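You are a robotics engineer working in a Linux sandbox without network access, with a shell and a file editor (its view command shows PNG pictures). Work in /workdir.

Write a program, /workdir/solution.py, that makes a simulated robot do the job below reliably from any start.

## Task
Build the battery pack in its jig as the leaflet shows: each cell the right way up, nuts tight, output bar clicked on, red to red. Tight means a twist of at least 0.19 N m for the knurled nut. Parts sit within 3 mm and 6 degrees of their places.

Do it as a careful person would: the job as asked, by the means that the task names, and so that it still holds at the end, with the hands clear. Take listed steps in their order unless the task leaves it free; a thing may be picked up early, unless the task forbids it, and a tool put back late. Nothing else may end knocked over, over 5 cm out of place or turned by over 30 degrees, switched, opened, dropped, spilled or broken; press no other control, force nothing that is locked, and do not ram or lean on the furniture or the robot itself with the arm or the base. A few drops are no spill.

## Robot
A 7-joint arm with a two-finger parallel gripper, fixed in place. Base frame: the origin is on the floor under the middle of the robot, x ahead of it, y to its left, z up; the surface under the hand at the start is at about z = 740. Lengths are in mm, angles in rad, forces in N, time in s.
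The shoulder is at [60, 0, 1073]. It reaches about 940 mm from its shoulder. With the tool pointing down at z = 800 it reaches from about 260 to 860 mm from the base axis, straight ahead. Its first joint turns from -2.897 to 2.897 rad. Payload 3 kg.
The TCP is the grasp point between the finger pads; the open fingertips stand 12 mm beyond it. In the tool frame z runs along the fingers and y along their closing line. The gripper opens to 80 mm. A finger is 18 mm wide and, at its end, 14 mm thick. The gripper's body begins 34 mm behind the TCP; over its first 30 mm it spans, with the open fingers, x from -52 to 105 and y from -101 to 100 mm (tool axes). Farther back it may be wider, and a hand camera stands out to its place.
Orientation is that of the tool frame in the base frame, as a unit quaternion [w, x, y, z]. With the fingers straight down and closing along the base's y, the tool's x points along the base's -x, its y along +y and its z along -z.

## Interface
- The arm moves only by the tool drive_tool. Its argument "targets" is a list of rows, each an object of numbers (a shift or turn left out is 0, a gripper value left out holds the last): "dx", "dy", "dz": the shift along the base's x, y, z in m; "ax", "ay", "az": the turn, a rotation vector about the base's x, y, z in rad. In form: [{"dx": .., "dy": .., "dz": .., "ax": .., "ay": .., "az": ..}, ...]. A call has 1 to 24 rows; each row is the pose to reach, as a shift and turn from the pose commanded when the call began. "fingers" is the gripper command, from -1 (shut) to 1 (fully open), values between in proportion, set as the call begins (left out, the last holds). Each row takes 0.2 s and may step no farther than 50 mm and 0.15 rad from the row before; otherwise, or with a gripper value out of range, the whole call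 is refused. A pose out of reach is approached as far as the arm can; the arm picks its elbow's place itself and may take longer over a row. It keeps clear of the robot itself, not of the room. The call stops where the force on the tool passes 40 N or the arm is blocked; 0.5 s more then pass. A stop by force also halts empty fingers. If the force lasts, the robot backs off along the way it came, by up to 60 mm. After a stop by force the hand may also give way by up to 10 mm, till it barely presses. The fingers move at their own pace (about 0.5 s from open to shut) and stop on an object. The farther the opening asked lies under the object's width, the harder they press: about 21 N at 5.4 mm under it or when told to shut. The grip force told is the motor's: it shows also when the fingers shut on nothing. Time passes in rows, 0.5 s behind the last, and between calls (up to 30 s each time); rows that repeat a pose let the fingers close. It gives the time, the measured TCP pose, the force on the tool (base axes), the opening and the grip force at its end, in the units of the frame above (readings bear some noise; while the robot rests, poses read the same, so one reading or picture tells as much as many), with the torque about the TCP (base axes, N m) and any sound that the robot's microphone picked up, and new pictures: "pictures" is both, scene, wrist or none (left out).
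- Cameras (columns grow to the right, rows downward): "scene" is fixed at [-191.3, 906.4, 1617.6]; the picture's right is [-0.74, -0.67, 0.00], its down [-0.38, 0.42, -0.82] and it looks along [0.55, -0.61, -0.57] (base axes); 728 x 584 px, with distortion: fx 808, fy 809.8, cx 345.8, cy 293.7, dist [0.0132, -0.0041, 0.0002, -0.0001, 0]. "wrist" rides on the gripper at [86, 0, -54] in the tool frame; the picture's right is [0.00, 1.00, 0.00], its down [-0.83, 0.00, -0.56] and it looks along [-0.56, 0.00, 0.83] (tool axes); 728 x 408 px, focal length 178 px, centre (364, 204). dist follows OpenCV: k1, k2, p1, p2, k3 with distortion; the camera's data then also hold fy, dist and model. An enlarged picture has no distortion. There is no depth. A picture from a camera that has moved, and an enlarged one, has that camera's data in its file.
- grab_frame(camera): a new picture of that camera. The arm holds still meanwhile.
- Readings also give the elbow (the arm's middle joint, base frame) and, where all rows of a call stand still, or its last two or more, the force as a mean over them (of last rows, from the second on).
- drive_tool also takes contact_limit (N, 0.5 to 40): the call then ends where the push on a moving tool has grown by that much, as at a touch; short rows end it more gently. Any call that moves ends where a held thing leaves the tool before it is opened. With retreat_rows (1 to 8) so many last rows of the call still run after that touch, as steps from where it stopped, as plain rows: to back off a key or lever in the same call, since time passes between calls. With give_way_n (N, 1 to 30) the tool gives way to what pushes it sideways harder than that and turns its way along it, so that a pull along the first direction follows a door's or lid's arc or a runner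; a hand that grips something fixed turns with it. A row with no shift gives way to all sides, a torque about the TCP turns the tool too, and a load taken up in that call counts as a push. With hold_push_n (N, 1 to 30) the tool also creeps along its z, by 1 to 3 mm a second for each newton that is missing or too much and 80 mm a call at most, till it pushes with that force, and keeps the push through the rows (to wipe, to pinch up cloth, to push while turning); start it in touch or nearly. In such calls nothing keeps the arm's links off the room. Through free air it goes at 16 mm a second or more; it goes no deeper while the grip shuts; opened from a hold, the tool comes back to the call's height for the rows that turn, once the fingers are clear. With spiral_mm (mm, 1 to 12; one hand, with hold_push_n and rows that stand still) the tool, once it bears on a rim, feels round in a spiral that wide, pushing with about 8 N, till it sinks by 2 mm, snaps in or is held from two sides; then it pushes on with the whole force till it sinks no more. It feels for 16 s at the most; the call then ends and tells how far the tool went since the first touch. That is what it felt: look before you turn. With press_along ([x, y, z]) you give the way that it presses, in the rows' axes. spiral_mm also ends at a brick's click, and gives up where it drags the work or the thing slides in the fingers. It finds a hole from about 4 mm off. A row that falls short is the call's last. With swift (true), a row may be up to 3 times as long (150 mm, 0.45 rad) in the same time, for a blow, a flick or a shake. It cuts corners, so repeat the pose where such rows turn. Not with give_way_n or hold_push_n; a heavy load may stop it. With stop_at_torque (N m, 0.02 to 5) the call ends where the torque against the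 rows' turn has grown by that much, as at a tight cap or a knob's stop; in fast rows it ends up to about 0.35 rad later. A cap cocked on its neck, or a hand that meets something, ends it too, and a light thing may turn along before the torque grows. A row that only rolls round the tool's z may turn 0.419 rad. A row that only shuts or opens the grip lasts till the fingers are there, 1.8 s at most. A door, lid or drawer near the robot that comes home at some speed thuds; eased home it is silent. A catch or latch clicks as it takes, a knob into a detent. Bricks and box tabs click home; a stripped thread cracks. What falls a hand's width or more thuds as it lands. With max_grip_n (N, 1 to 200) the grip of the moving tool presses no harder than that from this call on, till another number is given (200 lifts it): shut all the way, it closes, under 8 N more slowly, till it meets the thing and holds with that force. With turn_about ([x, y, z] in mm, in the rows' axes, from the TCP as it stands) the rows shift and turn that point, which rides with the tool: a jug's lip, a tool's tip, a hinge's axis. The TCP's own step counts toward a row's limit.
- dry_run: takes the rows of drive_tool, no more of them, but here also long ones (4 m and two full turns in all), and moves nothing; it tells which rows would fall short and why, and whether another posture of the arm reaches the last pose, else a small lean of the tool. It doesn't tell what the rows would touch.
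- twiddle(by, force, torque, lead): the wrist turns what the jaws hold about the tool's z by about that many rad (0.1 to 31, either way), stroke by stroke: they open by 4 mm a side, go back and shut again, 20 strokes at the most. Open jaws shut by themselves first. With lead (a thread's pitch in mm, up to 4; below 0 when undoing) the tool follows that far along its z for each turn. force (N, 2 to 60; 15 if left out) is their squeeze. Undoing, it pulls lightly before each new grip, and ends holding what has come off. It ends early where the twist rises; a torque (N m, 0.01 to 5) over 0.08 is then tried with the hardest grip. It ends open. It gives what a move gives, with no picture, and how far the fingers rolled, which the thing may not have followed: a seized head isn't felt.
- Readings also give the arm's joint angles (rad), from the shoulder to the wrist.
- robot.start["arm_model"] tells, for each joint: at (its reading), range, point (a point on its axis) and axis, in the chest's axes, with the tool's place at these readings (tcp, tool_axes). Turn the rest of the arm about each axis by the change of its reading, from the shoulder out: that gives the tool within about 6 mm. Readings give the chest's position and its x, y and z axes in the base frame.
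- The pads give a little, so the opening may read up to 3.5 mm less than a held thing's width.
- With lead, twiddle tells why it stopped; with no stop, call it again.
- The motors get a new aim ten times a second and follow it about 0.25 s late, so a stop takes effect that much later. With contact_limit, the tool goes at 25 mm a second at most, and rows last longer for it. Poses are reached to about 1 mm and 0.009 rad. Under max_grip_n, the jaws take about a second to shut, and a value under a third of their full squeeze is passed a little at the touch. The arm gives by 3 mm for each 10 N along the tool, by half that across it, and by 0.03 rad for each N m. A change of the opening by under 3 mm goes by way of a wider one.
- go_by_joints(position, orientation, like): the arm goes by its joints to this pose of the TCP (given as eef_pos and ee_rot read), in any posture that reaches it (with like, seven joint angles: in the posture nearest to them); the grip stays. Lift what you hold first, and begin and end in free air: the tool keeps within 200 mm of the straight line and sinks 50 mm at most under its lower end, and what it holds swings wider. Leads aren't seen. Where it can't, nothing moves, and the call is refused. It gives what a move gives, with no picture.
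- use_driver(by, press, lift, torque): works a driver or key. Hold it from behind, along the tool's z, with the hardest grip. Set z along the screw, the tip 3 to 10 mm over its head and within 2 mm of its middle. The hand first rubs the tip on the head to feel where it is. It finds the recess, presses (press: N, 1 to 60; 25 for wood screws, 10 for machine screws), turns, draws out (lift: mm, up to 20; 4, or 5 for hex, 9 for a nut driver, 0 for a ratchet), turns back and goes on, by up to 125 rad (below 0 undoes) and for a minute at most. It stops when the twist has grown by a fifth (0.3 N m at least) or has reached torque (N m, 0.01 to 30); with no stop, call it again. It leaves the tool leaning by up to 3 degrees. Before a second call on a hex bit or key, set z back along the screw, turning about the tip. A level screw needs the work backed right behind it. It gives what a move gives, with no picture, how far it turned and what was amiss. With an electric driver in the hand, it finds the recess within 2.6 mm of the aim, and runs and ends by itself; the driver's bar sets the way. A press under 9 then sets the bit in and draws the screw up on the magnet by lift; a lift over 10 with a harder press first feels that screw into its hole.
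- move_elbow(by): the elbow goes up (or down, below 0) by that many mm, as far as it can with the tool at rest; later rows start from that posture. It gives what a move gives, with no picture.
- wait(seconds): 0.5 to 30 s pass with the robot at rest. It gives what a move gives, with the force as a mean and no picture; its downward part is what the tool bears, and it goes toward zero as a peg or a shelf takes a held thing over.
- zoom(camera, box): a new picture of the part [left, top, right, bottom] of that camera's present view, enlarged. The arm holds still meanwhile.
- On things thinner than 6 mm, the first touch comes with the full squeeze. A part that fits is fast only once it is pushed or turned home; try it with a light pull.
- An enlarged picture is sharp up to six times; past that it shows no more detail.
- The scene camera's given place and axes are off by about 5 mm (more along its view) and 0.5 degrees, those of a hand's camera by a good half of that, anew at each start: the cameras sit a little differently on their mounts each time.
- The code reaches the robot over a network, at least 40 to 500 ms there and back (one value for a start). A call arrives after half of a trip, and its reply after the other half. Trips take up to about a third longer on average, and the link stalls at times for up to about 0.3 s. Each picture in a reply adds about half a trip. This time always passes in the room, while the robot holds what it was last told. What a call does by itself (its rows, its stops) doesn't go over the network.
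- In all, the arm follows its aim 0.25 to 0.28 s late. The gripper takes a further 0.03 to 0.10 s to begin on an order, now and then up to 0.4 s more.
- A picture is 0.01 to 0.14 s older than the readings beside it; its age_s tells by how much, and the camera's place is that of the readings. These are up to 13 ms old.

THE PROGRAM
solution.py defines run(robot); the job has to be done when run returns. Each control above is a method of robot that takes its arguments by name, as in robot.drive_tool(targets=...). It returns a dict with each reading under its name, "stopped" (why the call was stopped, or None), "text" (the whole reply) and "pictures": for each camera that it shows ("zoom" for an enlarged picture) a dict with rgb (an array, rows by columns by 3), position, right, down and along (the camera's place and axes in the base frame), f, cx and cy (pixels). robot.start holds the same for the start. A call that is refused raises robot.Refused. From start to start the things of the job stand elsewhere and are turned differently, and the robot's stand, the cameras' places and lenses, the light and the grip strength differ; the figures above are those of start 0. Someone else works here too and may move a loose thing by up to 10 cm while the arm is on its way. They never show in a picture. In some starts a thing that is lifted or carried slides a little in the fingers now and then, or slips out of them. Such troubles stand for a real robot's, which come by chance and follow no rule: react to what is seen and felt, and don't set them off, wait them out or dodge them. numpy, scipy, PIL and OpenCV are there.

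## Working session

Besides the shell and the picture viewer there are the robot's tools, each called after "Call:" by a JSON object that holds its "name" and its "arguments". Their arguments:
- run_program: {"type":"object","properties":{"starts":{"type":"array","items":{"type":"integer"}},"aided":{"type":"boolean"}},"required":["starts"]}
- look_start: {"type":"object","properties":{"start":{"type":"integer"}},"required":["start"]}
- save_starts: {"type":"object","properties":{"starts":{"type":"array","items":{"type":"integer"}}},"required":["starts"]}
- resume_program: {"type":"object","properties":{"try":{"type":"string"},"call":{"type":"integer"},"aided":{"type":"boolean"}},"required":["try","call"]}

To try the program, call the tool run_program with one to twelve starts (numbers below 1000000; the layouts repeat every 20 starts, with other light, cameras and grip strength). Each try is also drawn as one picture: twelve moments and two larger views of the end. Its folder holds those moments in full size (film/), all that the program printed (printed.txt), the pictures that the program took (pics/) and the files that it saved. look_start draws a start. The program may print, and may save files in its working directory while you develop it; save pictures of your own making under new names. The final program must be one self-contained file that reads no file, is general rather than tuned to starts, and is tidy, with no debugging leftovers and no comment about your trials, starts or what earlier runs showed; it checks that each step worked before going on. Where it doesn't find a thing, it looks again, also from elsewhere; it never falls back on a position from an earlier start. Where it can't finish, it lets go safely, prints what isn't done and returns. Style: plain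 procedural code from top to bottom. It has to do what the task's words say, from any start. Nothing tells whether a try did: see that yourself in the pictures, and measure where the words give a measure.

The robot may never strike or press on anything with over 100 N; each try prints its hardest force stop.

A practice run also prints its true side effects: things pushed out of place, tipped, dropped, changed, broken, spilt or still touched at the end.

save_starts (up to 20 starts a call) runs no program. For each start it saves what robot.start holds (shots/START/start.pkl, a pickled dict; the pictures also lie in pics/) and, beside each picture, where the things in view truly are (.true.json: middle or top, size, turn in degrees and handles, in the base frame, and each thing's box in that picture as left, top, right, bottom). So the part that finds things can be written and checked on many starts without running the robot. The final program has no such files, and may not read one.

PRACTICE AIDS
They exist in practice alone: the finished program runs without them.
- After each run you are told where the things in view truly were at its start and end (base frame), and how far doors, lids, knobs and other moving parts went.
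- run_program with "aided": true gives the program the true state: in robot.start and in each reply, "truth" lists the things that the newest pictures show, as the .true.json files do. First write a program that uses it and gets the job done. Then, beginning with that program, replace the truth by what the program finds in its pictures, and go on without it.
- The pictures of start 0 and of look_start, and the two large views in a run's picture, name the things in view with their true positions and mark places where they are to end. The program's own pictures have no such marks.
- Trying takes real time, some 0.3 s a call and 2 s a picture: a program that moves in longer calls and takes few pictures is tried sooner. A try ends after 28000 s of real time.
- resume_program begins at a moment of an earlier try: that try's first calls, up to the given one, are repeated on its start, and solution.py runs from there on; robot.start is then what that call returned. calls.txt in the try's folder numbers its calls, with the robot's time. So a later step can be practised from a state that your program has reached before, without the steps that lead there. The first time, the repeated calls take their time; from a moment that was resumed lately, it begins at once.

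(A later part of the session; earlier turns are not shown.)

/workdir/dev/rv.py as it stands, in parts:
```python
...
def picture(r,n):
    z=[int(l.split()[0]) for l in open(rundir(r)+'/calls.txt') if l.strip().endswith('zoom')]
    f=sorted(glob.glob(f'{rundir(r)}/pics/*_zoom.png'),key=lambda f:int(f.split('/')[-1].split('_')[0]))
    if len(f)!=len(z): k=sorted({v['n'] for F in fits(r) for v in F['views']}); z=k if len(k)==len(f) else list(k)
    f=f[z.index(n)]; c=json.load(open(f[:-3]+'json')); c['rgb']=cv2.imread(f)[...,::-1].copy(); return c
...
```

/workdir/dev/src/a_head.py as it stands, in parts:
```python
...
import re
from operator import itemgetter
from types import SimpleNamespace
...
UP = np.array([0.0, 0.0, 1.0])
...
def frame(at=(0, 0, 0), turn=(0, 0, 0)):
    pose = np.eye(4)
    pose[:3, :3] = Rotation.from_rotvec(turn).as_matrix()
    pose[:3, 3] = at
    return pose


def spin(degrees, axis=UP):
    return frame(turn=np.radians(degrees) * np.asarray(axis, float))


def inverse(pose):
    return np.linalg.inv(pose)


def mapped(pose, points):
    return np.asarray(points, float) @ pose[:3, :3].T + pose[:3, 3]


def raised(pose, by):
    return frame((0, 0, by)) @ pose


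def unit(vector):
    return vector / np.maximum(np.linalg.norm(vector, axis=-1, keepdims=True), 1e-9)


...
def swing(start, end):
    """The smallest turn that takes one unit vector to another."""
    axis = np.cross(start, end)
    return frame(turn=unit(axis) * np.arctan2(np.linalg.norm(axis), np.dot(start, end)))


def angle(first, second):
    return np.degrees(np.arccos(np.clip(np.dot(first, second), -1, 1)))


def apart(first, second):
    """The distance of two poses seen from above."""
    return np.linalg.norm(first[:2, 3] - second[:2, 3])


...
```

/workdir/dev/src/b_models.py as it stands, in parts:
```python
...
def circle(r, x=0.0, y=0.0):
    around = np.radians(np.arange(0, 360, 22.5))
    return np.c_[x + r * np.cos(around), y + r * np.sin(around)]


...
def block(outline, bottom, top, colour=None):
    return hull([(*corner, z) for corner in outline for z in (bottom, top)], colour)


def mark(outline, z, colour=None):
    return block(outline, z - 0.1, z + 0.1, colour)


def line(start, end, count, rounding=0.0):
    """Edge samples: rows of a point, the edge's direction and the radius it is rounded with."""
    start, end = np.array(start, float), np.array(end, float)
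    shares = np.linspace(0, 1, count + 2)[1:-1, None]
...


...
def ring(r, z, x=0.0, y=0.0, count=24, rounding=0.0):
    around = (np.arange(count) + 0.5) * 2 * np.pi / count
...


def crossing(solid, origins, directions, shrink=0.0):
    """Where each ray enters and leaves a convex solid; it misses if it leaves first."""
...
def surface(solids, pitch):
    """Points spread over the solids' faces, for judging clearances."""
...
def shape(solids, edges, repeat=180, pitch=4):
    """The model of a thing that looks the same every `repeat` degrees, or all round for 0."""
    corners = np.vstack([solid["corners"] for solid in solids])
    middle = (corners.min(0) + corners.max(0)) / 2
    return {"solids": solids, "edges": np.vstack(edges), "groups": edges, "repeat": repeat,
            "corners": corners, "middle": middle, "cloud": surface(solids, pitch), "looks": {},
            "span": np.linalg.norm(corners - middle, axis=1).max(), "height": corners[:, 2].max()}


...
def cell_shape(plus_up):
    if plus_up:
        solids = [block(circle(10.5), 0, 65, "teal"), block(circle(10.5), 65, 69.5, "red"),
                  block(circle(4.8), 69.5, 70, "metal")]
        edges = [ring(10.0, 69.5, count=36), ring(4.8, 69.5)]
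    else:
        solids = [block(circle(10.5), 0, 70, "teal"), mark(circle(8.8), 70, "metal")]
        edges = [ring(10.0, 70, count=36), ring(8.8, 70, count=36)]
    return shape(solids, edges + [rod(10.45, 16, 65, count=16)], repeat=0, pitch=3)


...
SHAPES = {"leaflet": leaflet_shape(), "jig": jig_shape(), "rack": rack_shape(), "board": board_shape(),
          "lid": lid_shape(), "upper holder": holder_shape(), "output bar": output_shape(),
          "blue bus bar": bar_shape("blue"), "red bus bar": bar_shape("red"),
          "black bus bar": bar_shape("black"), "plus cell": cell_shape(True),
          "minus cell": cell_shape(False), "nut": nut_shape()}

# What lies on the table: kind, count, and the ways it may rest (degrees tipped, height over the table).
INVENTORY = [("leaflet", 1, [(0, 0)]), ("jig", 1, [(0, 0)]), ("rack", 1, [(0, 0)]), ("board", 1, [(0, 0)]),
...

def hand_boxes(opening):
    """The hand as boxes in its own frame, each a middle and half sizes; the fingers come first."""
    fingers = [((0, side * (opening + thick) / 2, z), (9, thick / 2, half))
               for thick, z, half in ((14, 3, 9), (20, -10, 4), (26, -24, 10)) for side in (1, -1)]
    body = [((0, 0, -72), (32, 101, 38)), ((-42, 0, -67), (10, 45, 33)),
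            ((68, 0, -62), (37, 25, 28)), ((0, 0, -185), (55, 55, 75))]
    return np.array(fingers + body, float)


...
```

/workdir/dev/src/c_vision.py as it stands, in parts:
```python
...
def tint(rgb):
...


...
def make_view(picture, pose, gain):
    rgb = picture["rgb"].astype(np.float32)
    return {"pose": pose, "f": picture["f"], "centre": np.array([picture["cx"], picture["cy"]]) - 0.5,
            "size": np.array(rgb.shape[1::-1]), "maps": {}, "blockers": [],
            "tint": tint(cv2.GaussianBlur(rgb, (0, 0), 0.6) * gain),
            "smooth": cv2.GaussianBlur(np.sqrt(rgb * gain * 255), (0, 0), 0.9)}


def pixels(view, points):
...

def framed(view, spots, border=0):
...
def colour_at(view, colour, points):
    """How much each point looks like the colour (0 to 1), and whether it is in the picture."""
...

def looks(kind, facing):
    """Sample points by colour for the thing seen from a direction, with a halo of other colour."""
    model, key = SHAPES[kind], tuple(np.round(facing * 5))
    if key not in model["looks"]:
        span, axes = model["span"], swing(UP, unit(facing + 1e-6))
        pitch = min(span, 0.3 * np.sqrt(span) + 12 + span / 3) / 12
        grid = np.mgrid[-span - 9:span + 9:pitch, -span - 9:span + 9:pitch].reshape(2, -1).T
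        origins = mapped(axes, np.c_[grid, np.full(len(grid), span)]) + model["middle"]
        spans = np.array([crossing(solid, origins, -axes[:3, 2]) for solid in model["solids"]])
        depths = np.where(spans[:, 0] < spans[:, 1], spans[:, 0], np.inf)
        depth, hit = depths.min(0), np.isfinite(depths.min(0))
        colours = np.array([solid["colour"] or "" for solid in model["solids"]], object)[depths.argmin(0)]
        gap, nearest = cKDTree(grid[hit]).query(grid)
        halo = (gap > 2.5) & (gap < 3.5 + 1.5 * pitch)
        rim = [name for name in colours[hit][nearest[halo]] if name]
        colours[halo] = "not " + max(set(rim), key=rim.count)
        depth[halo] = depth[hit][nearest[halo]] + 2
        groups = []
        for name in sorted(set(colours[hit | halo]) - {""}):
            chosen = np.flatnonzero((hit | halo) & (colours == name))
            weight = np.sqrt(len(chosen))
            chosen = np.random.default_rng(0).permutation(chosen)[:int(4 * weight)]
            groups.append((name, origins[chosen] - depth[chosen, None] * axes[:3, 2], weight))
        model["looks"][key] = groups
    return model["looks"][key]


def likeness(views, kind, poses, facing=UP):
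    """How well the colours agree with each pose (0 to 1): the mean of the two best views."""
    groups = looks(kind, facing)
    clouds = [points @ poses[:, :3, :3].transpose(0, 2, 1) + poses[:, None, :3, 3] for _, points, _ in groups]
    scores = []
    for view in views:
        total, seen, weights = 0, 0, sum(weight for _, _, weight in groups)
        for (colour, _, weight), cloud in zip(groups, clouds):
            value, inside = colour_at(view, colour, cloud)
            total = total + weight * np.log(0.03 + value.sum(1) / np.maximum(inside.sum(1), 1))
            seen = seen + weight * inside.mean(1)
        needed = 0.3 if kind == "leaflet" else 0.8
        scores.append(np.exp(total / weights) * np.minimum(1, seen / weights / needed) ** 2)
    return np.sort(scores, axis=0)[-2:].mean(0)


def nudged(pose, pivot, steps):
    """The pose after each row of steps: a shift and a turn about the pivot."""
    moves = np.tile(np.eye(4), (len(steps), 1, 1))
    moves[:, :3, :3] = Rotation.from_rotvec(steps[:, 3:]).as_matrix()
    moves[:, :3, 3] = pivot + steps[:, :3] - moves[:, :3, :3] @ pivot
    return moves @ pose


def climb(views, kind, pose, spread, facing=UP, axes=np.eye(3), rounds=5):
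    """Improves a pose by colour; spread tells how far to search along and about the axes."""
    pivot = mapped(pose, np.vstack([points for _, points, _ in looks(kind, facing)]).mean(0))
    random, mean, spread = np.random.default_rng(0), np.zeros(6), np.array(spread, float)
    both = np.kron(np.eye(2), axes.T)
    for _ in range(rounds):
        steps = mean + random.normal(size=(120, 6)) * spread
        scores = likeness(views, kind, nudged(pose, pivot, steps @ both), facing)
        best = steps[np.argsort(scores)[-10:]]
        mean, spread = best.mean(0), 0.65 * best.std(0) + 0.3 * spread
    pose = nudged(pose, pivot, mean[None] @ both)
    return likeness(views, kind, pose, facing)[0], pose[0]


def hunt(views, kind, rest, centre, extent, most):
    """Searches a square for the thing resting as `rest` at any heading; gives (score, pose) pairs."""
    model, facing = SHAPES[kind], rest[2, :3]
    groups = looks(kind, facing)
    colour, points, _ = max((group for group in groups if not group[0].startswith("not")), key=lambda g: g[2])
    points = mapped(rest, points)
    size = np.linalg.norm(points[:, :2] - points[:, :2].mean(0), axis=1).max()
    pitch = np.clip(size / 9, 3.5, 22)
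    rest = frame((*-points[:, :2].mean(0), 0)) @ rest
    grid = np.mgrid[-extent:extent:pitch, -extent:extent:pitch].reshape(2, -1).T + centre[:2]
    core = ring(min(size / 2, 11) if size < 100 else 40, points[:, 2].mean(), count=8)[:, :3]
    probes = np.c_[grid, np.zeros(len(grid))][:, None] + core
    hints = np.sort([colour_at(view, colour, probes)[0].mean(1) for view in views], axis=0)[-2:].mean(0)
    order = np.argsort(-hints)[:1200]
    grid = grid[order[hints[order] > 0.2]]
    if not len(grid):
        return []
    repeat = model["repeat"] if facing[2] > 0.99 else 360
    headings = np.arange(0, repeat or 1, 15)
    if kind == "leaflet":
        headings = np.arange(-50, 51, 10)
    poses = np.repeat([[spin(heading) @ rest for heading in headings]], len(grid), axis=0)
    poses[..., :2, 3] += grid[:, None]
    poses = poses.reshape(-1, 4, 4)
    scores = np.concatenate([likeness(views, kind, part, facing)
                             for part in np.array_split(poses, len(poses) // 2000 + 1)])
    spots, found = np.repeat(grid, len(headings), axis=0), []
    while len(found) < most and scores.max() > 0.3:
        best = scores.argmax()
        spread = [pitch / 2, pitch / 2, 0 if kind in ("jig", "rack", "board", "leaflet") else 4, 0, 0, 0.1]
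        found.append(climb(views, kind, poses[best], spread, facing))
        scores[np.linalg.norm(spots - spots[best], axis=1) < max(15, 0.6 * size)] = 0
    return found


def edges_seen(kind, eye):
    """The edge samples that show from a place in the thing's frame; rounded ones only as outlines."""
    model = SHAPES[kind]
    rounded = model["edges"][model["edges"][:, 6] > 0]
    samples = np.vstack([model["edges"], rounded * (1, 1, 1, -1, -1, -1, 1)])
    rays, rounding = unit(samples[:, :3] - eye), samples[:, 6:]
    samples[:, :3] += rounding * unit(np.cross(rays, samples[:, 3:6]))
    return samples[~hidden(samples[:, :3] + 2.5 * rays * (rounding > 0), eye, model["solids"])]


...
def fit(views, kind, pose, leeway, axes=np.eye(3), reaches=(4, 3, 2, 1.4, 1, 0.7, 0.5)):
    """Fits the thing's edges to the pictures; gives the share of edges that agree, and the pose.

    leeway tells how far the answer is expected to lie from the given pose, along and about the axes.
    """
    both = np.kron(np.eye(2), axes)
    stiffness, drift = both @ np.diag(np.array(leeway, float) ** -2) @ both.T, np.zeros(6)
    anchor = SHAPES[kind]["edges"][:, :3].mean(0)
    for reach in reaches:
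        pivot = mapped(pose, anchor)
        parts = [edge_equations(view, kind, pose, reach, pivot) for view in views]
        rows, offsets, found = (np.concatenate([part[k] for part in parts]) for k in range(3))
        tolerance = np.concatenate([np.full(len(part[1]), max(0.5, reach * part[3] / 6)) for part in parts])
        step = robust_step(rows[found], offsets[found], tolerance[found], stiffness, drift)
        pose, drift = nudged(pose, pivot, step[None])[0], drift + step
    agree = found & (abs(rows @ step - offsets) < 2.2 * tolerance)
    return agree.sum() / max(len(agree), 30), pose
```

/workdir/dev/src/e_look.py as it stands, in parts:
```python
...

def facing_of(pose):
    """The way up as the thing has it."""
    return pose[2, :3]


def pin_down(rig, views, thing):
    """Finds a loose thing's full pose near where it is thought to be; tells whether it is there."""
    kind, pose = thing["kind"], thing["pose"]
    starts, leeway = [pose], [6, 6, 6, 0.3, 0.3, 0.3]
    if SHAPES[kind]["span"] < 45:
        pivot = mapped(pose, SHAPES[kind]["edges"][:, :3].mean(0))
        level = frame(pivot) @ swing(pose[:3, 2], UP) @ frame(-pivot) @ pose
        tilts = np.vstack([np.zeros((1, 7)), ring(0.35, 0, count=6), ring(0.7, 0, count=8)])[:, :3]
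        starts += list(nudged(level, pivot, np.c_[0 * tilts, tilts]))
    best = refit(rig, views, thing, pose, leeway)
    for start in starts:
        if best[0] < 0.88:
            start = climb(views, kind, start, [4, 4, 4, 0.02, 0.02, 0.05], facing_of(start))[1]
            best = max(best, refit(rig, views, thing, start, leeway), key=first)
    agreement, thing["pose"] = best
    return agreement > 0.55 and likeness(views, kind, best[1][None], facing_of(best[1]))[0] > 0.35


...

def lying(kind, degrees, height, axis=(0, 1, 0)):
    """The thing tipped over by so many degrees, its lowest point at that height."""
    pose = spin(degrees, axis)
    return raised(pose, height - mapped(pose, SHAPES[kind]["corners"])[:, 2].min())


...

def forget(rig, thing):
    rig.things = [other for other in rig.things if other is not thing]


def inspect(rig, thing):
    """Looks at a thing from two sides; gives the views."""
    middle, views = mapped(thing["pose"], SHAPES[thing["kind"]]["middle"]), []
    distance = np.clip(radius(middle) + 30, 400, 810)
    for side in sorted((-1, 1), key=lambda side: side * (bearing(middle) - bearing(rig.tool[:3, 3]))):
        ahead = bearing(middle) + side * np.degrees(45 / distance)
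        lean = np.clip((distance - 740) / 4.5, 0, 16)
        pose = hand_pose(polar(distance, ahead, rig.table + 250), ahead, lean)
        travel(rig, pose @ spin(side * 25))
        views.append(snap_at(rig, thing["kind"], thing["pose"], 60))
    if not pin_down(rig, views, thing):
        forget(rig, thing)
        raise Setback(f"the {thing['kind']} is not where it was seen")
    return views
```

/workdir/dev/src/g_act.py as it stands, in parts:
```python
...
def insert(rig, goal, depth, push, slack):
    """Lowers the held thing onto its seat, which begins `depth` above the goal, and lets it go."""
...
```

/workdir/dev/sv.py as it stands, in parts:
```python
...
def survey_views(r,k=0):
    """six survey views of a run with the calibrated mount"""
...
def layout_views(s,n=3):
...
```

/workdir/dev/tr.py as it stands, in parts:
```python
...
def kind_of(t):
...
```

```bash
cd /workdir; export OMP_NUM_THREADS=1; python3 - <<'EOF'
p='dev/src/c_vision.py'; s=open(p).read()
s=s.replace('''    rgb = picture["rgb"].astype(np.float32)
    return {"pose": pose, "f": picture["f"], "centre": np.array([picture["cx"], picture["cy"]]) - 0.5,
            "size": np.array(rgb.shape[1::-1]), "maps": {}, "blockers": [],
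            "tint": tint(cv2.GaussianBlur(rgb, (0, 0), 0.6) * gain),
            "smooth": cv2.GaussianBlur(np.sqrt(rgb * gain * 255), (0, 0), 0.9)}
''','''    rgb = picture["rgb"] * gain
    glare = np.clip((picture["rgb"].min(2, keepdims=True) - np.float32(225)) / 20, 0, 1)
    rgb += glare * (rgb.max(2, keepdims=True) - rgb)
    return {"pose": pose, "f": picture["f"], "centre": np.array([picture["cx"], picture["cy"]]) - 0.5,
            "size": np.array(rgb.shape[1::-1]), "maps": {}, "blockers": [],
            "tint": tint(cv2.GaussianBlur(rgb, (0, 0), 0.6)),
            "smooth": cv2.GaussianBlur(np.sqrt(rgb * 255), (0, 0), 0.9)}
''')
s=s.replace('''        needed = 0.3 if kind == "leaflet" else 0.8
        scores.append(np.exp(total / weights) * np.minimum(1, seen / weights / needed) ** 2)
''','''        scores.append(np.exp(total / weights) * np.minimum(1, seen / weights / 0.8) ** 2)
''')
s=s.replace('''    if kind == "leaflet":
        headings = np.arange(-50, 51, 10)
''','')
s=s.replace('''        spread = [pitch / 2, pitch / 2, 0 if kind in ("jig", "rack", "board", "leaflet") else 4, 0, 0, 0.1]
''','''        spread = [pitch / 2, pitch / 2, 0 if kind in ("jig", "rack", "board") else 4, wobble, wobble, 0.1]
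''')
s=s.replace('def hunt(views, kind, rest, centre, extent, most):','def hunt(views, kind, rest, most, wobble=0.0):')
s=s.replace('''"""Searches a square for the thing''','''"""Searches the arm's range for the thing''')
s=s.replace('np.mgrid[-extent:extent:pitch, -extent:extent:pitch].reshape(2, -1).T + centre[:2]','np.mgrid[150:1050:pitch, -700:800:pitch].reshape(2, -1).T')
open(p,'w').write(s)

p='dev/src/b_models.py'; s=open(p).read()
a=s.index('# What lies on the table'); b=s.index('def hand_boxes')
s=s[:a]+'''# What lies on the table: kind, count, usual height over the table, and by how many degrees it may be tipped.
INVENTORY = [("rack", 1, 0, []), ("board", 1, 0, []), ("lid", 1, 11, [0]), ("upper holder", 1, 2, [0]),
             ("output bar", 1, 4, [0, 90]), ("blue bus bar", 1, 3, [0, 25, 132]),
             ("red bus bar", 1, 3, [0, 25, 106]), ("black bus bar", 1, 3, [0, 25, 106]),
             ("plus cell", 4, 3, [0, 30, 60, 90]), ("minus cell", 4, 4, [0, 30, 60, 90]),
             ("nut", 2, 4, [0, 40, 90, 180])]


'''+s[b:]
s=s.replace('''        solids = [block(circle(10.5), 0, 70, "teal"), mark(circle(8.8), 70, "metal")]
''','''        solids = [block(circle(10.5), 5, 70, "teal"), block(circle(10.5), 0, 5), mark(circle(8.8), 70, "metal")]
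''')
open(p,'w').write(s)

p='dev/src/e_look.py'; s=open(p).read()
a=s.index('def lying('); b=s.index('def forget(')
s=s[:a]+'''def share_of(views, colour, points):
    """For each set of points, how much of what the views show of it has the colour."""
    value, inside = np.sum([colour_at(view, colour, points) for view in views], axis=(0, -1))
    return value / (inside + points.shape[-2] / 4)


def find_leaflet(rig, views):
    """Finds the leaflet behind the jig by its white margin against the table."""
    margin = [line((a, y, 1.77 * a), (b, y, 1.77 * b), 6)[:, :3] for a, b in ((5, 50),) for y in (-200, 200)]
    beside = [line((5, y, 0), (60, y, 0), 6)[:, :3] for y in (-228, 228)]
    patches = [("white", line((7, -205, 12), (7, 205, 12), 16)[:, :3]), ("white", np.vstack(margin)),
               ("table", line((-14, -205, 0), (-14, 205, 0), 16)[:, :3]), ("table", np.vstack(beside))]
    x, y, heading = np.mgrid[100:450:12, -250:251:20, -0.5:0.51:0.06].reshape(3, -1)
    poses = nudged(frame(rig.jig["pose"][:3, 3]), rig.jig["pose"][:3, 3], np.c_[x, y, np.zeros((len(x), 3)), heading])
    scores = np.prod([share_of(views, colour, placed(poses, points)) for colour, points in patches], axis=0)
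    leeway = [10, 15, 0.1, 1e-3, 1e-3, 0.05]
    agreement, pose = max((fit(views, "leaflet", pose, leeway, reaches=(14, 10, 7, 4, 2, 1))
                           for pose in poses[np.argsort(-scores)[:5]]), key=first)
    if agreement > 0.45:
        rig.things.append({"kind": "leaflet", "pose": pose, "fixed": False})


def lying(kind, degrees, height, axis=None):
    """The thing tipped over by so many degrees, its lowest point at that height."""
    corners = SHAPES[kind]["corners"]
    length, width, _ = np.ptp(corners, axis=0)
    pose = spin(degrees, np.eye(3)[int(length < width + 1)] if axis is None else axis)
    return raised(pose, height - mapped(pose, corners)[:, 2].min())


def middle_of(thing):
    return mapped(thing["pose"], SHAPES[thing["kind"]]["middle"])


def plausible(rig, thing):
    """Whether a thing can be there: not a picture on the leaflet, and not within another thing."""
    for other in rig.things:
        x, y, z = mapped(inverse(other["pose"]), middle_of(thing))
        if other["kind"] == "leaflet" and x > 0 and abs(y) < 225:
            return False
        solids = SHAPES[other["kind"]]["solids"] * (other["kind"] not in ("board", "rack"))
        if any((solid["planes"] @ (x, y, z, 1)).max() < 2 for solid in solids):
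            return False
    return mapped(thing["pose"], SHAPES[thing["kind"]]["corners"])[:, 2].min() > rig.table - 8


def gather(rig, views, kind, count, rests, wobble):
    """Adds the best finds of a kind, resting in any of the given ways, until there are `count` of it."""
    missing, finds = count - sum(thing["kind"] == kind for thing in rig.things), []
    if missing <= 0:
        return
    hints = [hint for degrees, height in rests
             for hint in hunt(views, kind, lying(kind, degrees, rig.table + height), missing + 4, wobble)]
    for score, pose in sorted(hints, key=first, reverse=True):
        thing = {"kind": kind, "pose": pose, "fixed": False}
        if score > 0.35 and len(finds) < missing + 12 and plausible(rig, thing):
            agreement, thing["pose"] = refit(rig, views, thing, pose, [3, 3, 3, 0.01 + wobble, 0.01 + wobble, 0.05])
            finds.append((agreement + score, agreement, thing))
    for merit, agreement, thing in sorted(finds, key=first, reverse=True):
        if missing and merit > 1.05 and agreement > 0.45 and plausible(rig, thing):
            rig.things.append(thing)
            missing -= 1


def survey(rig, views):
    """Finds all that is not yet in the jig: first as it usually stands, then as it may have fallen."""
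    rig.views = views
    rig.things = [thing for thing in rig.things if thing["fixed"] or apart(thing["pose"], rig.jig["pose"]) < 90]
    find_leaflet(rig, views)
    for kind, count, height, _ in INVENTORY:
        gather(rig, views, kind, count, [(0, height)], 0)
    for kind, count, _, tips in INVENTORY:
        gather(rig, views, kind, count, [(tip, height) for tip in tips for height in range(0, 95, 13)], 0.12)


'''+s[b:]
s=s.replace('''    middle, views = mapped(thing["pose"], SHAPES[thing["kind"]]["middle"]), []''','''    middle, views = middle_of(thing), []''')
open(p,'w').write(s)
p='dev/src/a_head.py'; s=open(p).read()
s=s.replace('''def raised(''','''def placed(poses, points):
    """The points under each of many poses."""
    return points @ poses[:, :3, :3].transpose(0, 2, 1) + poses[:, None, :3, 3]


def raised(''')
open(p,'w').write(s)
p='dev/src/c_vision.py'; s=open(p).read()
s=s.replace('[points @ poses[:, :3, :3].transpose(0, 2, 1) + poses[:, None, :3, 3] for _, points, _ in groups]','[placed(poses, points) for _, points, _ in groups]')
open(p,'w').write(s)
EOF
cat > dev/t_survey.py <<'EOF'
import sys,time; sys.path.insert(0,'/workdir/dev')
from sv import *
import rv
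LOG={}
_refit=rv.refit
def refit(rig,views,thing,pose,leeway,**o):
    a,p=_refit(rig,views,thing,pose,leeway,**o); thing['a']=a; thing['s']=likeness(views,thing['kind'],pose[None],facing_of(pose))[0]; thing['w']=leeway[3]>0.1
    LOG.setdefault(thing['kind'],[]).append(thing); return a,p
rv.refit=refit
def test(name,V,T):
    t0=time.time(); LOG.clear()
    sc,p=max(hunt(V,'jig',frame((0,0,740)),3),key=first)
    jig=dict(kind='jig',pose=p,fixed=True); rig=SimpleNamespace(things=[jig],jig=jig,table=740.)
    survey(rig,V); out=[]
    L=[t for t in rig.things if t['kind']=='leaflet']
    out.append('leaflet '+(f"{(L[0]['pose'][:2,3]).round()} {np.degrees(np.arctan2(L[0]['pose'][1,0],L[0]['pose'][0,0])):.0f} {fit(V,'leaflet',L[0]['pose'],[1e-3]*6,reaches=(1,))[0]:.2f}" if L else 'NONE'))
    worst=(9,'');wf=(0,'')
    for t in T:
        k=kind_of(t); F=[x for x in rig.things if x['kind']==k]
        x=min(F,key=lambda x:np.linalg.norm(middle_of(x)-t['centre']),default=None)
        d=np.linalg.norm(middle_of(x)-t['centre']) if x else 999
        if d>9: out.append(f"MISS {k} {t['centre']} tilt {t['tilt']} d={d:.0f}")
        else:
            worst=min(worst,(x['a']+x['s'],f"{k} a{x['a']:.2f} s{x['s']:.2f}"))
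            if x['w']: out.append(f"2nd:{k} d{d:.0f} tilt {angle(x['pose'][:3,2],UP):.0f}/{t['tilt']}")
    for k,F in LOG.items():
        for x in F:
            if k not in('rack','board') and min(np.linalg.norm(middle_of(x)-t['centre']) for t in T if kind_of(t)==k)>15 and plausible(rig,x): wf=max(wf,(x['a']+x['s'],f"{k} a{x['a']:.2f} s{x['s']:.2f}"))
    print(name,f'{time.time()-t0:.0f}s n={len(rig.things)}',*out,'| worst',worst[1],'| false',wf[1],flush=True)
    return rig
if __name__=='__main__':
  for a in sys.argv[1:]:
    test(a,*(survey_views(a) if 'start' in a else layout_views(int(a))))
EOF
(python3 dev/t_survey.py 019_start0 019_start1 019_start2 > /tmp/a.txt 2>&1 &  python3 dev/t_survey.py 019_start3 019_start4 019_start5 > /tmp/b.txt 2>&1; wait); cat /tmp/a.txt /tmp/b.txt
```

```text
019_start0 52s n=20 leaflet [859. 147.] -2 0.87 2nd:black bus bar d1 tilt 1/0 MISS nut [629.0, -308.0, 751.0] tilt 38 d=100 | worst minus cell a0.85 s0.68 | false black bus bar a0.45 s0.78
019_start1 47s n=19 leaflet [922.  14.] -1 0.94 MISS black bus bar [669.0, -226.0, 759.0] tilt 0 d=402 | worst minus cell a0.74 s0.67 | false nut a0.37 s0.85
019_start2 12s n=20 leaflet [863.  47.] -1 0.93 | worst red bus bar a0.70 s0.74 | false nut a0.90 s0.81
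019_start3 91s n=19 leaflet [900. 329.] -5 0.75 MISS minus cell [698.0, 405.0, 780.0] tilt 180 d=74 MISS black bus bar [665.0, -34.0, 759.0] tilt 0 d=16 | worst minus cell a0.77 s0.60 | false minus cell a0.53 s0.79
019_start4 93s n=20 leaflet [815. 190.] -0 0.84 MISS minus cell [607.0, 400.0, 780.0] tilt 180 d=13 MISS minus cell [664.0, 446.0, 780.0] tilt 180 d=37 2nd:black bus bar d2 tilt 0/0 | worst minus cell a0.88 s0.66 | false black bus bar a0.48 s0.81
019_start5 14s n=19 leaflet [862. 187.] 3 0.91 | worst minus cell a0.91 s0.67 | false nut a0.52 s0.81
```

```bash
cd /workdir; export OMP_NUM_THREADS=1; cat > dev/t_dbg.py <<'EOF'
import sys,time; sys.path.insert(0,'/workdir/dev')
from sv import *
def dbg(r,kind,h):
    V,T=survey_views(r) if 'start' in r else layout_views(int(r))
    TT=[t for t in T if kind_of(t)==kind]
    print(r,kind)
    for sc,p in hunt(V,kind,lying(kind,0,740+h),10):
        a,q=fit(V,kind,p,[3,3,3,.01,.01,.05]); m=mapped(q,SHAPES[kind]['middle'])
        per=[likeness([v],kind,q[None])[0] for v in V]
        print(f'  {m.round()} s{sc:.2f} a{a:.2f} d{min(np.linalg.norm(m-t["centre"]) for t in TT):.0f}',np.array(per))
    for t in TT:
        p=frame(np.array(t['centre'])-SHAPES[kind]['middle'])@spin(t['yaw'])
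        print('  true',t['centre'],np.array([likeness([v],kind,p[None])[0] for v in V]))
for a in sys.argv[1:]:
    r,k,h=a.split(':'); dbg(r,k,float(h))
EOF
python3 dev/t_dbg.py "019_start4:minus cell:4" "019_start1:black bus bar:3" "019_start3:minus cell:4"
```

```text
019_start4 minus cell
  [659. 305. 780.] s0.64 a0.95 d0 [0.   0.   0.47 0.46 0.4  0.46]
  [604. 354. 779.] s0.66 a0.88 d1 [0.   0.   0.48 0.49 0.5  0.4 ]
  [558. 139. 781.] s0.57 a0.42 d194 [0.45 0.   0.19 0.46 0.28 0.49]
  [558.  72. 780.] s0.50 a0.23 d254 [0.47 0.17 0.17 0.39 0.5  0.49]
  [ 743. -119.  779.] s0.50 a0.28 d432 [0.22 0.49 0.49 0.   0.   0.49]
  [ 746. -161.  777.] s0.49 a0.18 d474 [0.49 0.49 0.49 0.   0.   0.49]
  [ 744. -136.  777.] s0.50 a0.23 d449 [0.5  0.49 0.43 0.   0.   0.49]
  [ 739. -199.  783.] s0.50 a0.26 d510 [0.5  0.49 0.49 0.   0.   0.24]
  [ 759. -153.  780.] s0.49 a0.19 d469 [0.16 0.49 0.49 0.   0.   0.21]
  [ 757. -172.  782.] s0.50 a0.18 d487 [0.16 0.49 0.49 0.   0.   0.23]
  true [607.0, 400.0, 780.0] [0.   0.   0.57 0.45 0.42 0.46]
  true [664.0, 446.0, 780.0] [0.   0.   0.48 0.43 0.   0.39]
  true [605.0, 353.0, 780.0] [0.   0.   0.59 0.46 0.44 0.41]
  true [659.0, 305.0, 780.0] [0.   0.   0.48 0.46 0.38 0.39]
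019_start1 black bus bar
  [953.  71. 758.] s0.77 a0.48 d411 [0.29 0.28 0.54 0.75 0.77 0.  ]
  [947.  95. 759.] s0.66 a0.50 d425 [0.54 0.61 0.58 0.66 0.64 0.  ]
  [666.  11. 757.] s0.52 a0.37 d237 [0.5  0.54 0.44 0.34 0.38 0.43]
  [ 827. -110.  756.] s0.51 a0.30 d196 [0.57 0.13 0.13 0.   0.07 0.44]
  [669. -12. 756.] s0.49 a0.43 d214 [0.4  0.42 0.49 0.4  0.41 0.49]
  [ 458. -671.  757.] s0.48 a0.23 d492 [0.46 0.48 0.   0.   0.   0.  ]
  [ 484. -668.  757.] s0.48 a0.24 d479 [0.48 0.48 0.   0.   0.   0.  ]
  [ 438. -668.  756.] s0.48 a0.21 d499 [0.48 0.47 0.   0.   0.   0.  ]
  [939. 379. 756.] s0.48 a0.24 d662 [0.   0.   0.49 0.43 0.   0.  ]
  [ 509. -667.  757.] s0.48 a0.22 d469 [0.48 0.48 0.   0.   0.   0.  ]
  true [669.0, -226.0, 759.0] [0.64 0.73 0.82 0.   0.   0.76]
019_start3 minus cell
  [638. 496. 781.] s0.64 a0.83 d5 [0.   0.   0.55 0.62 0.   0.43]
  [638. 449. 782.] s0.68 a0.82 d5 [0.   0.   0.5  0.64 0.57 0.37]
  [694. 543. 781.] s0.60 a0.77 d5 [0.   0.   0.53 0.58 0.   0.46]
  [875. 365. 777.] s0.50 a0.31 d181 [0.  0.  0.5 0.5 0.  0. ]
  [605. 256. 778.] s0.50 a0.42 d175 [0.   0.   0.17 0.5  0.28 0.49]
  [599. 165. 780.] s0.50 a0.32 d260 [0.42 0.   0.17 0.41 0.5  0.49]
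  [601. 146. 775.] s0.50 a0.34 d277 [0.42 0.12 0.17 0.35 0.49 0.49]
  [784. -63. 786.] s0.50 a0.28 d476 [0.21 0.49 0.49 0.   0.   0.28]
  [622. 155. 775.] s0.50 a0.46 d262 [0.23 0.02 0.49 0.49 0.15 0.27]
  [771. -78. 780.] s0.49 a0.18 d488 [0.49 0.46 0.49 0.   0.   0.43]
  true [642.0, 499.0, 780.0] [0.   0.   0.43 0.42 0.   0.34]
  true [698.0, 546.0, 780.0] [0.   0.   0.44 0.42 0.   0.37]
  true [642.0, 452.0, 780.0] [0.   0.   0.43 0.43 0.26 0.35]
  true [698.0, 405.0, 780.0] [0.   0.   0.42 0.5  0.   0.38]
```

```bash
cd /workdir; export OMP_NUM_THREADS=1; python3 - <<'EOF'
p='dev/src/c_vision.py'; s=open(p).read()
a=s.index('def looks('); b=s.index('def nudged(')
s=s[:a]+'''@cache
def looks(kind, facing):
    """Sample points by colour for the thing seen from a direction, with a halo of other colour."""
    model = SHAPES[kind]
    span, axes = model["span"], swing(UP, unit(np.array(facing) + 1e-6))
    pitch = min(span, 14 + span / 3) / 12
    grid = np.mgrid[-span - 9:span + 9:pitch, -span - 9:span + 9:pitch].reshape(2, -1).T
    origins = mapped(axes, np.c_[grid, np.full(len(grid), span)]) + model["middle"]
    spans = np.array([crossing(solid, origins, -axes[:3, 2]) for solid in model["solids"]])
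    depths = np.where(spans[:, 0] < spans[:, 1], spans[:, 0], np.inf)
    depth, hit = depths.min(0), np.isfinite(depths.min(0))
    colours = np.array([solid["colour"] or "" for solid in model["solids"]], object)[depths.argmin(0)]
    gap, nearest = cKDTree(grid[hit]).query(grid)
    halo = (gap > 2.5) & (gap < 3.5 + 1.5 * pitch)
    rim = [name for name in colours[hit][nearest[halo]] if name]
    colours[halo] = "not " + max(sorted(rim), key=rim.count)
    depth[halo] = depth[hit][nearest[halo]] + 2
    groups = []
    for name in sorted(set(colours[hit | halo]) - {""}):
        chosen = np.flatnonzero((hit | halo) & (colours == name))
        weight = np.sqrt(len(chosen))
        chosen = np.random.default_rng(0).permutation(chosen)[:int(3 * weight)]
        groups.append((name, origins[chosen] - depth[chosen, None] * axes[:3, 2], weight))
    return groups


def colour_match(view, groups, poses):
    total, seen, weights = 0, 0, sum(weight for _, _, weight in groups)
    for colour, points, weight in groups:
        value, inside = colour_at(view, colour, placed(poses, points))
        total += weight * np.log(0.03 + value.sum(1) / np.maximum(inside.sum(1), 1))
        seen += weight * inside.mean(1)
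    return np.exp(total / weights) * np.minimum(1, seen / weights / 0.8) ** 2


def likeness(views, kind, poses):
    """How well the colours agree with each pose (0 to 1): the mean of the two best views."""
    middles, scores = poses[:, :3] @ [*SHAPES[kind]["middle"], 1], np.zeros((len(views), len(poses)))
    for view, row in zip(views, scores):
        facings = np.round(3 * np.einsum("nij,ni->nj", poses[:, :3, :3], unit(view["pose"][:3, 3] - middles)))
        codes = np.where(framed(view, pixels(view, middles)), facings @ (1, 7, 49), 0)
        for code in set(codes) - {0}:
            chosen = codes == code
            row[chosen] = colour_match(view, looks(kind, tuple(facings[chosen][0])), poses[chosen])
    return np.sort(scores, axis=0)[-2:].mean(0)


'''+s[b:]
a=s.index('def climb('); b=s.index('def edges_seen(')
s=s[:a]+'''def climb(views, kind, pose, spread, axes=np.eye(3)):
    """Improves a pose by colour; spread tells how far to search along and about the axes."""
    pivot, both = mapped(pose, SHAPES[kind]["anchor"]), np.kron(np.eye(2), axes.T)
    random, mean, spread = np.random.default_rng(0), np.zeros(6), np.array(spread, float)
    for _ in range(5):
        steps = mean + random.normal(size=(120, 6)) * spread
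        best = steps[np.argsort(likeness(views, kind, nudged(pose, pivot, steps @ both)))[-10:]]
        mean, spread = best.mean(0), 0.65 * best.std(0) + 0.3 * spread
    pose = nudged(pose, pivot, mean[None] @ both)
    return likeness(views, kind, pose)[0], pose[0]


def hunt(views, kind, rest, area, most):
    """Searches an area for the thing resting as `rest` at any heading; gives (score, pose) pairs."""
    groups = [group for group in looks(kind, tuple(np.round(3 * rest[2, :3]))) if "not" not in group[0]]
    colour, points, _ = max(groups, key=itemgetter(2))
    points = mapped(rest, points)
    middle = points.mean(0)
    size = np.linalg.norm(points - middle, axis=1).max()
    pitch = np.clip(size / 9, 4, 22)
    grid = np.mgrid[150:1050:pitch, -700:800:pitch, 0:1].reshape(3, -1).T
    grid = grid[within(area, grid)]
    core, halo = (ring(r, middle[2], count=8)[:, :3] for r in (min(size / 2, 11), size + 8))
    hints = np.array([colour_at(view, colour, grid[:, None] + core)[0].mean(1) for view in views])
    keep = hints.max(0) > 0.3
    grid, hints = grid[keep], hints[:, keep]
    hints *= [1 - 0.8 * colour_at(view, colour, grid[:, None] + halo)[0].mean(1) for view in views]
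    grid = grid[np.argsort(-np.sort(hints, axis=0)[-2:].sum(0))[:700]]
    headings = np.arange(0, (SHAPES[kind]["repeat"] if rest[2, 2] > 0.99 else 360) or 1, 15)
    turned = np.array([spin(heading) @ frame(-middle * (1, 1, 0)) @ rest for heading in headings])
    spots, poses = np.repeat(grid, len(headings), axis=0), np.tile(turned, (len(grid), 1, 1))
    poses[:, :3, 3] += spots
    scores, found = likeness(views, kind, poses), []
    while len(found) < most and scores.max(initial=0) > 0.3:
        best = scores.argmax()
        found.append((scores[best], poses[best]))
        scores[np.linalg.norm(spots - spots[best], axis=1) < max(15, 0.6 * size)] = 0
    return found


'''+s[b:]
s=s.replace('''    anchor = SHAPES[kind]["edges"][:, :3].mean(0)
    for reach in reaches:
        pivot = mapped(pose, anchor)
''','''    for reach in reaches:
        pivot = mapped(pose, SHAPES[kind]["anchor"])
''')
open(p,'w').write(s)

p='dev/src/a_head.py'; s=open(p).read()
s=s.replace('from operator','from functools import cache\nfrom operator')
s=s.replace('''def raised(''','''def within(area, points, margin=0):
    """Which points lie over a convex area, given by the equations of its sides."""
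    return (points[:, :2] @ area[:, :2].T + area[:, 2]).max(1) < -margin


def raised(''')
open(p,'w').write(s)

p='dev/src/b_models.py'; s=open(p).read()
s=s.replace('''"cloud": surface(solids, pitch), "looks": {},''','''"cloud": surface(solids, pitch),
            "anchor": np.vstack(edges)[:, :3].mean(0),''')
open(p,'w').write(s)

p='dev/src/e_look.py'; s=open(p).read()
a=s.index('def facing_of('); b=s.index('def pin_down(')
s=s[:a]+s[b:]
s=s.replace(', facing_of(start))',')').replace(', facing_of(best[1]))',')')
a=s.index('def gather('); b=s.index('def forget(')
s=s[:a]+'''def gather(rig, views, kind, count, rests, wobble=0.0):
    """Adds the best finds of a kind, resting in any of the given ways, until there are `count` of it."""
    missing, finds = count - sum(thing["kind"] == kind for thing in rig.things), []
    if missing <= 0:
        return
    hints = [hint for degrees, height in rests
             for hint in hunt(views, kind, lying(kind, degrees, rig.table + height), rig.area, count + 6)]
    for _, pose in sorted(hints, key=first, reverse=True):
        thing = {"kind": kind, "pose": pose, "fixed": False}
        if len(finds) < missing + 3 + len(rests) and plausible(rig, thing):
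            spread = SHAPES[kind]["span"] / 25 + 1.5
            score, pose = climb(views, kind, pose, [spread, spread, 4, wobble, wobble, 0.1])
            agreement, thing["pose"] = refit(rig, views, thing, pose, [3, 3, 3, 0.01 + wobble, 0.01 + wobble, 0.05])
            finds.append((agreement + score, min(agreement, score), thing))
    for merit, least, thing in sorted(finds, key=first, reverse=True):
        if missing and merit > 1.15 and least > 0.45 and plausible(rig, thing):
            rig.things.append(thing)
            missing -= 1


def table_area(rig, views):
    """The outline of the table top, as far as the views show it."""
    grid = np.moveaxis(np.mgrid[100:1200:15, -800:900:15, 0:1], 0, -1) + (0, 0, rig.table)
    bare = (share_of(views, "table", grid) > 0.6).astype(np.uint8)
    _, labels = cv2.connectedComponents(cv2.morphologyEx(bare, cv2.MORPH_OPEN, np.ones((3, 3))))
    largest = labels == np.bincount(labels[labels > 0]).argmax()
    return ConvexHull(grid[largest][:, 0, :2]).equations


def survey(rig, views):
    """Finds all that is not yet in the jig: first as it usually stands, then as it may have fallen."""
    rig.things = [thing for thing in rig.things if thing["fixed"] or apart(thing["pose"], rig.jig["pose"]) < 90]
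    find_leaflet(rig, views)
    for kind, count, height, _ in INVENTORY:
        gather(rig, views, kind, count, [(0, height)])
    for heights in ((1, 14), (28, 43, 58, 73, 88)):
        for kind, count, _, tips in INVENTORY:
            gather(rig, views, kind, count, [(tip, height) for tip in tips for height in heights], 0.12)


'''+s[b:]
open(p,'w').write(s)
p='dev/t_survey.py'; s=open(p).read()
s=s.replace(",facing_of(pose))",")")
s=s.replace("""    sc,p=max(hunt(V,'jig',frame((0,0,740)),3),key=first)
    jig=dict(kind='jig',pose=p,fixed=True); rig=SimpleNamespace(things=[jig],jig=jig,table=740.)
""","""    rig=SimpleNamespace(things=[],table=740.); rig.area=table_area(rig,V); gather(rig,V,'jig',1,[(0,0)]); rig.jig=rig.things[0]; rig.jig['fixed']=True
""").replace("('rack','board')","('rack','board','jig')")
open(p,'w').write(s)
EOF
(python3 dev/t_survey.py 019_start0 019_start1 019_start2 > /tmp/a.txt 2>&1 &  python3 dev/t_survey.py 019_start3 019_start4 019_start5 > /tmp/b.txt 2>&1; wait); cat /tmp/a.txt /tmp/b.txt
```

```text
Traceback (most recent call last):
  File "/workdir/dev/t_survey.py", line 32, in <module>
    test(a,*(survey_views(a) if 'start' in a else layout_views(int(a))))
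    ~~~~^^^^^^^^^^^^^^^^^^^^^^^^^^^^^^^^^^^^^^^^^^^^^^^^^^^^^^^^^^^^^^^^
  File "/workdir/dev/t_survey.py", line 12, in test
    rig=SimpleNamespace(things=[],table=740.); rig.area=table_area(rig,V); gather(rig,V,'jig',1,[(0,0)]); rig.jig=rig.things[0]; rig.jig['fixed']=True
                                                                                                                  ~~~~~~~~~~^^^
IndexError: list index out of range
Traceback (most recent call last):
  File "/workdir/dev/t_survey.py", line 32, in <module>
    test(a,*(survey_views(a) if 'start' in a else layout_views(int(a))))
    ~~~~^^^^^^^^^^^^^^^^^^^^^^^^^^^^^^^^^^^^^^^^^^^^^^^^^^^^^^^^^^^^^^^^
  File "/workdir/dev/t_survey.py", line 12, in test
    rig=SimpleNamespace(things=[],table=740.); rig.area=table_area(rig,V); gather(rig,V,'jig',1,[(0,0)]); rig.jig=rig.things[0]; rig.jig['fixed']=True
                                                                                                                  ~~~~~~~~~~^^^
IndexError: list index out of range
```

```bash
cd /workdir; export OMP_NUM_THREADS=1; python3 - <<'EOF'
p='dev/t_survey.py'; s=open(p).read()
s=s.replace("gather(rig,V,'jig',1,[(0,0)]); rig.jig=rig.things[0]; rig.jig['fixed']=True","sc,p=max((climb(V,'jig',p,[6,6,0,0,0,.1]) for _,p in hunt(V,'jig',frame((0,0,740)),rig.area,3)),key=first); rig.jig=dict(kind='jig',pose=p,fixed=True); rig.things=[rig.jig]; name+=f' jig {sc:.2f} {p[:2,3].round()} {np.degrees(np.arctan2(p[1,0],p[0,0])):.0f}'")
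open(p,'w').write(s)
EOF
(python3 dev/t_survey.py 019_start0 019_start1 019_start2 > /tmp/a.txt 2>&1 &  python3 dev/t_survey.py 019_start3 019_start4 019_start5 > /tmp/b.txt 2>&1; wait); cat /tmp/a.txt /tmp/b.txt
```

```text
019_start0 jig 0.46 [594. 129.] 69 11s n=20 leaflet [859. 147.] -2 0.87 MISS nut [629.0, -308.0, 751.0] tilt 38 d=100 | worst plus cell a0.82 s0.75 | false nut a0.33 s0.85
019_start1 jig 0.49 [639.  58.] 117 15s n=19 leaflet [922.  14.] -1 0.95 2nd:nut d5 tilt 41/35 | worst plus cell a0.82 s0.65 | false nut a0.78 s0.92
019_start2 jig 0.48 [642.  85.] 107 8s n=19 leaflet [863.  47.] -1 0.93 | worst red bus bar a0.69 s0.72 | false nut a0.50 s0.86
019_start3 jig 0.45 [643. 210.] 112 11s n=19 leaflet [900. 337.] -5 0.86 | worst output bar a0.62 s0.69 | false nut a0.41 s0.82
019_start4 jig 0.49 [588. 119.] 111 9s n=20 leaflet [815. 189.] -1 0.00 | worst plus cell a0.86 s0.58 | false nut a0.33 s0.85
019_start5 jig 0.48 [598. 128.] 70 10s n=19 leaflet [862. 198.] 3 0.95 | worst plus cell a0.85 s0.67 | false nut a0.45 s0.85
```

```bash
cd /workdir; export OMP_NUM_THREADS=1; python3 - <<'EOF'
p='dev/src/c_vision.py'; s=open(p).read()
s=s.replace("for r in (min(size / 2, 11), size + 8))","for r in (min(size / 2, 11 if size < 100 else 45), size + 8))")
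open(p,'w').write(s)
p='dev/t_survey.py'; s=open(p).read()
s=s.replace("""    worst=(9,'')""","""    out+=[f"NO {k} {[(round(x['a'],2),round(x['s'],2)) for x in LOG.get(k,[])]}" for k in('rack','board') if not any(t['kind']==k for t in rig.things)]
    out+=[f"FALSE {x['kind']} {middle_of(x).round()} a{x['a']:.2f} s{x['s']:.2f}" for x in rig.things if any(kind_of(t)==x['kind'] for t in T) and min(np.linalg.norm(middle_of(x)-t['centre']) for t in T if kind_of(t)==x['kind'])>12]
    worst=(9,'')""").replace("{fit(V,'leaflet',L[0]['pose'],[1e-3]*6,reaches=(1,))[0]:.2f}","{_refit(rig,V,L[0],L[0]['pose'],[1e-3]*6,reaches=(1,))[0]:.2f}")
open(p,'w').write(s)
EOF
(python3 dev/t_survey.py 019_start0 019_start1 019_start2 > /tmp/a.txt 2>&1 &  python3 dev/t_survey.py 019_start3 019_start4 019_start5 > /tmp/b.txt 2>&1; wait); cat /tmp/a.txt /tmp/b.txt
```

```text
019_start0 jig 0.83 [620. 126.] 90 11s n=20 leaflet [859. 147.] -2 0.87 FALSE nut [ 760. -196.  751.] a0.77 s0.80 MISS nut [629.0, -308.0, 751.0] tilt 38 d=100 | worst plus cell a0.82 s0.75 | false nut a0.31 s0.85
019_start1 jig 0.90 [669.  70.] 90 15s n=19 leaflet [922.  13.] -1 0.94 NO board [(np.float64(0.23), np.float64(0.68)), (np.float64(0.12), np.float64(0.6)), (np.float64(0.24), np.float64(0.66)), (np.float64(0.16), np.float64(0.57)), (np.float64(0.15), np.float64(0.5))] 2nd:nut d5 tilt 41/35 | worst plus cell a0.82 s0.65 | false nut a0.78 s0.92
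019_start2 jig 0.87 [620.  71.] 90 8s n=19 leaflet [863.  47.] -1 0.93 NO board [(np.float64(0.34), np.float64(0.72)), (np.float64(0.19), np.float64(0.65)), (np.float64(0.17), np.float64(0.58)), (np.float64(0.12), np.float64(0.6)), (np.float64(0.17), np.float64(0.52))] | worst red bus bar a0.69 s0.72 | false nut a0.50 s0.86
019_start3 jig 0.86 [667. 220.] 90 11s n=19 leaflet [900. 329.] -5 0.75 NO board [(np.float64(0.43), np.float64(0.72)), (np.float64(0.14), np.float64(0.6)), (np.float64(0.23), np.float64(0.56)), (np.float64(0.17), np.float64(0.56)), (np.float64(0.17), np.float64(0.53))] | worst output bar a0.62 s0.69 | false nut a0.41 s0.82
019_start4 jig 0.88 [619. 120.] 90 9s n=20 leaflet [815. 190.] -0 0.84 | worst plus cell a0.86 s0.58 | false nut a0.33 s0.85
019_start5 jig 0.89 [619. 120.] 90 9s n=19 leaflet [862. 187.] 3 0.90 NO board [(np.float64(0.39), np.float64(0.76)), (np.float64(0.24), np.float64(0.68)), (np.float64(0.2), np.float64(0.67)), (np.float64(0.16), np.float64(0.57)), (np.float64(0.14), np.float64(0.61))] | worst plus cell a0.85 s0.67 | false nut a0.41 s0.85
```

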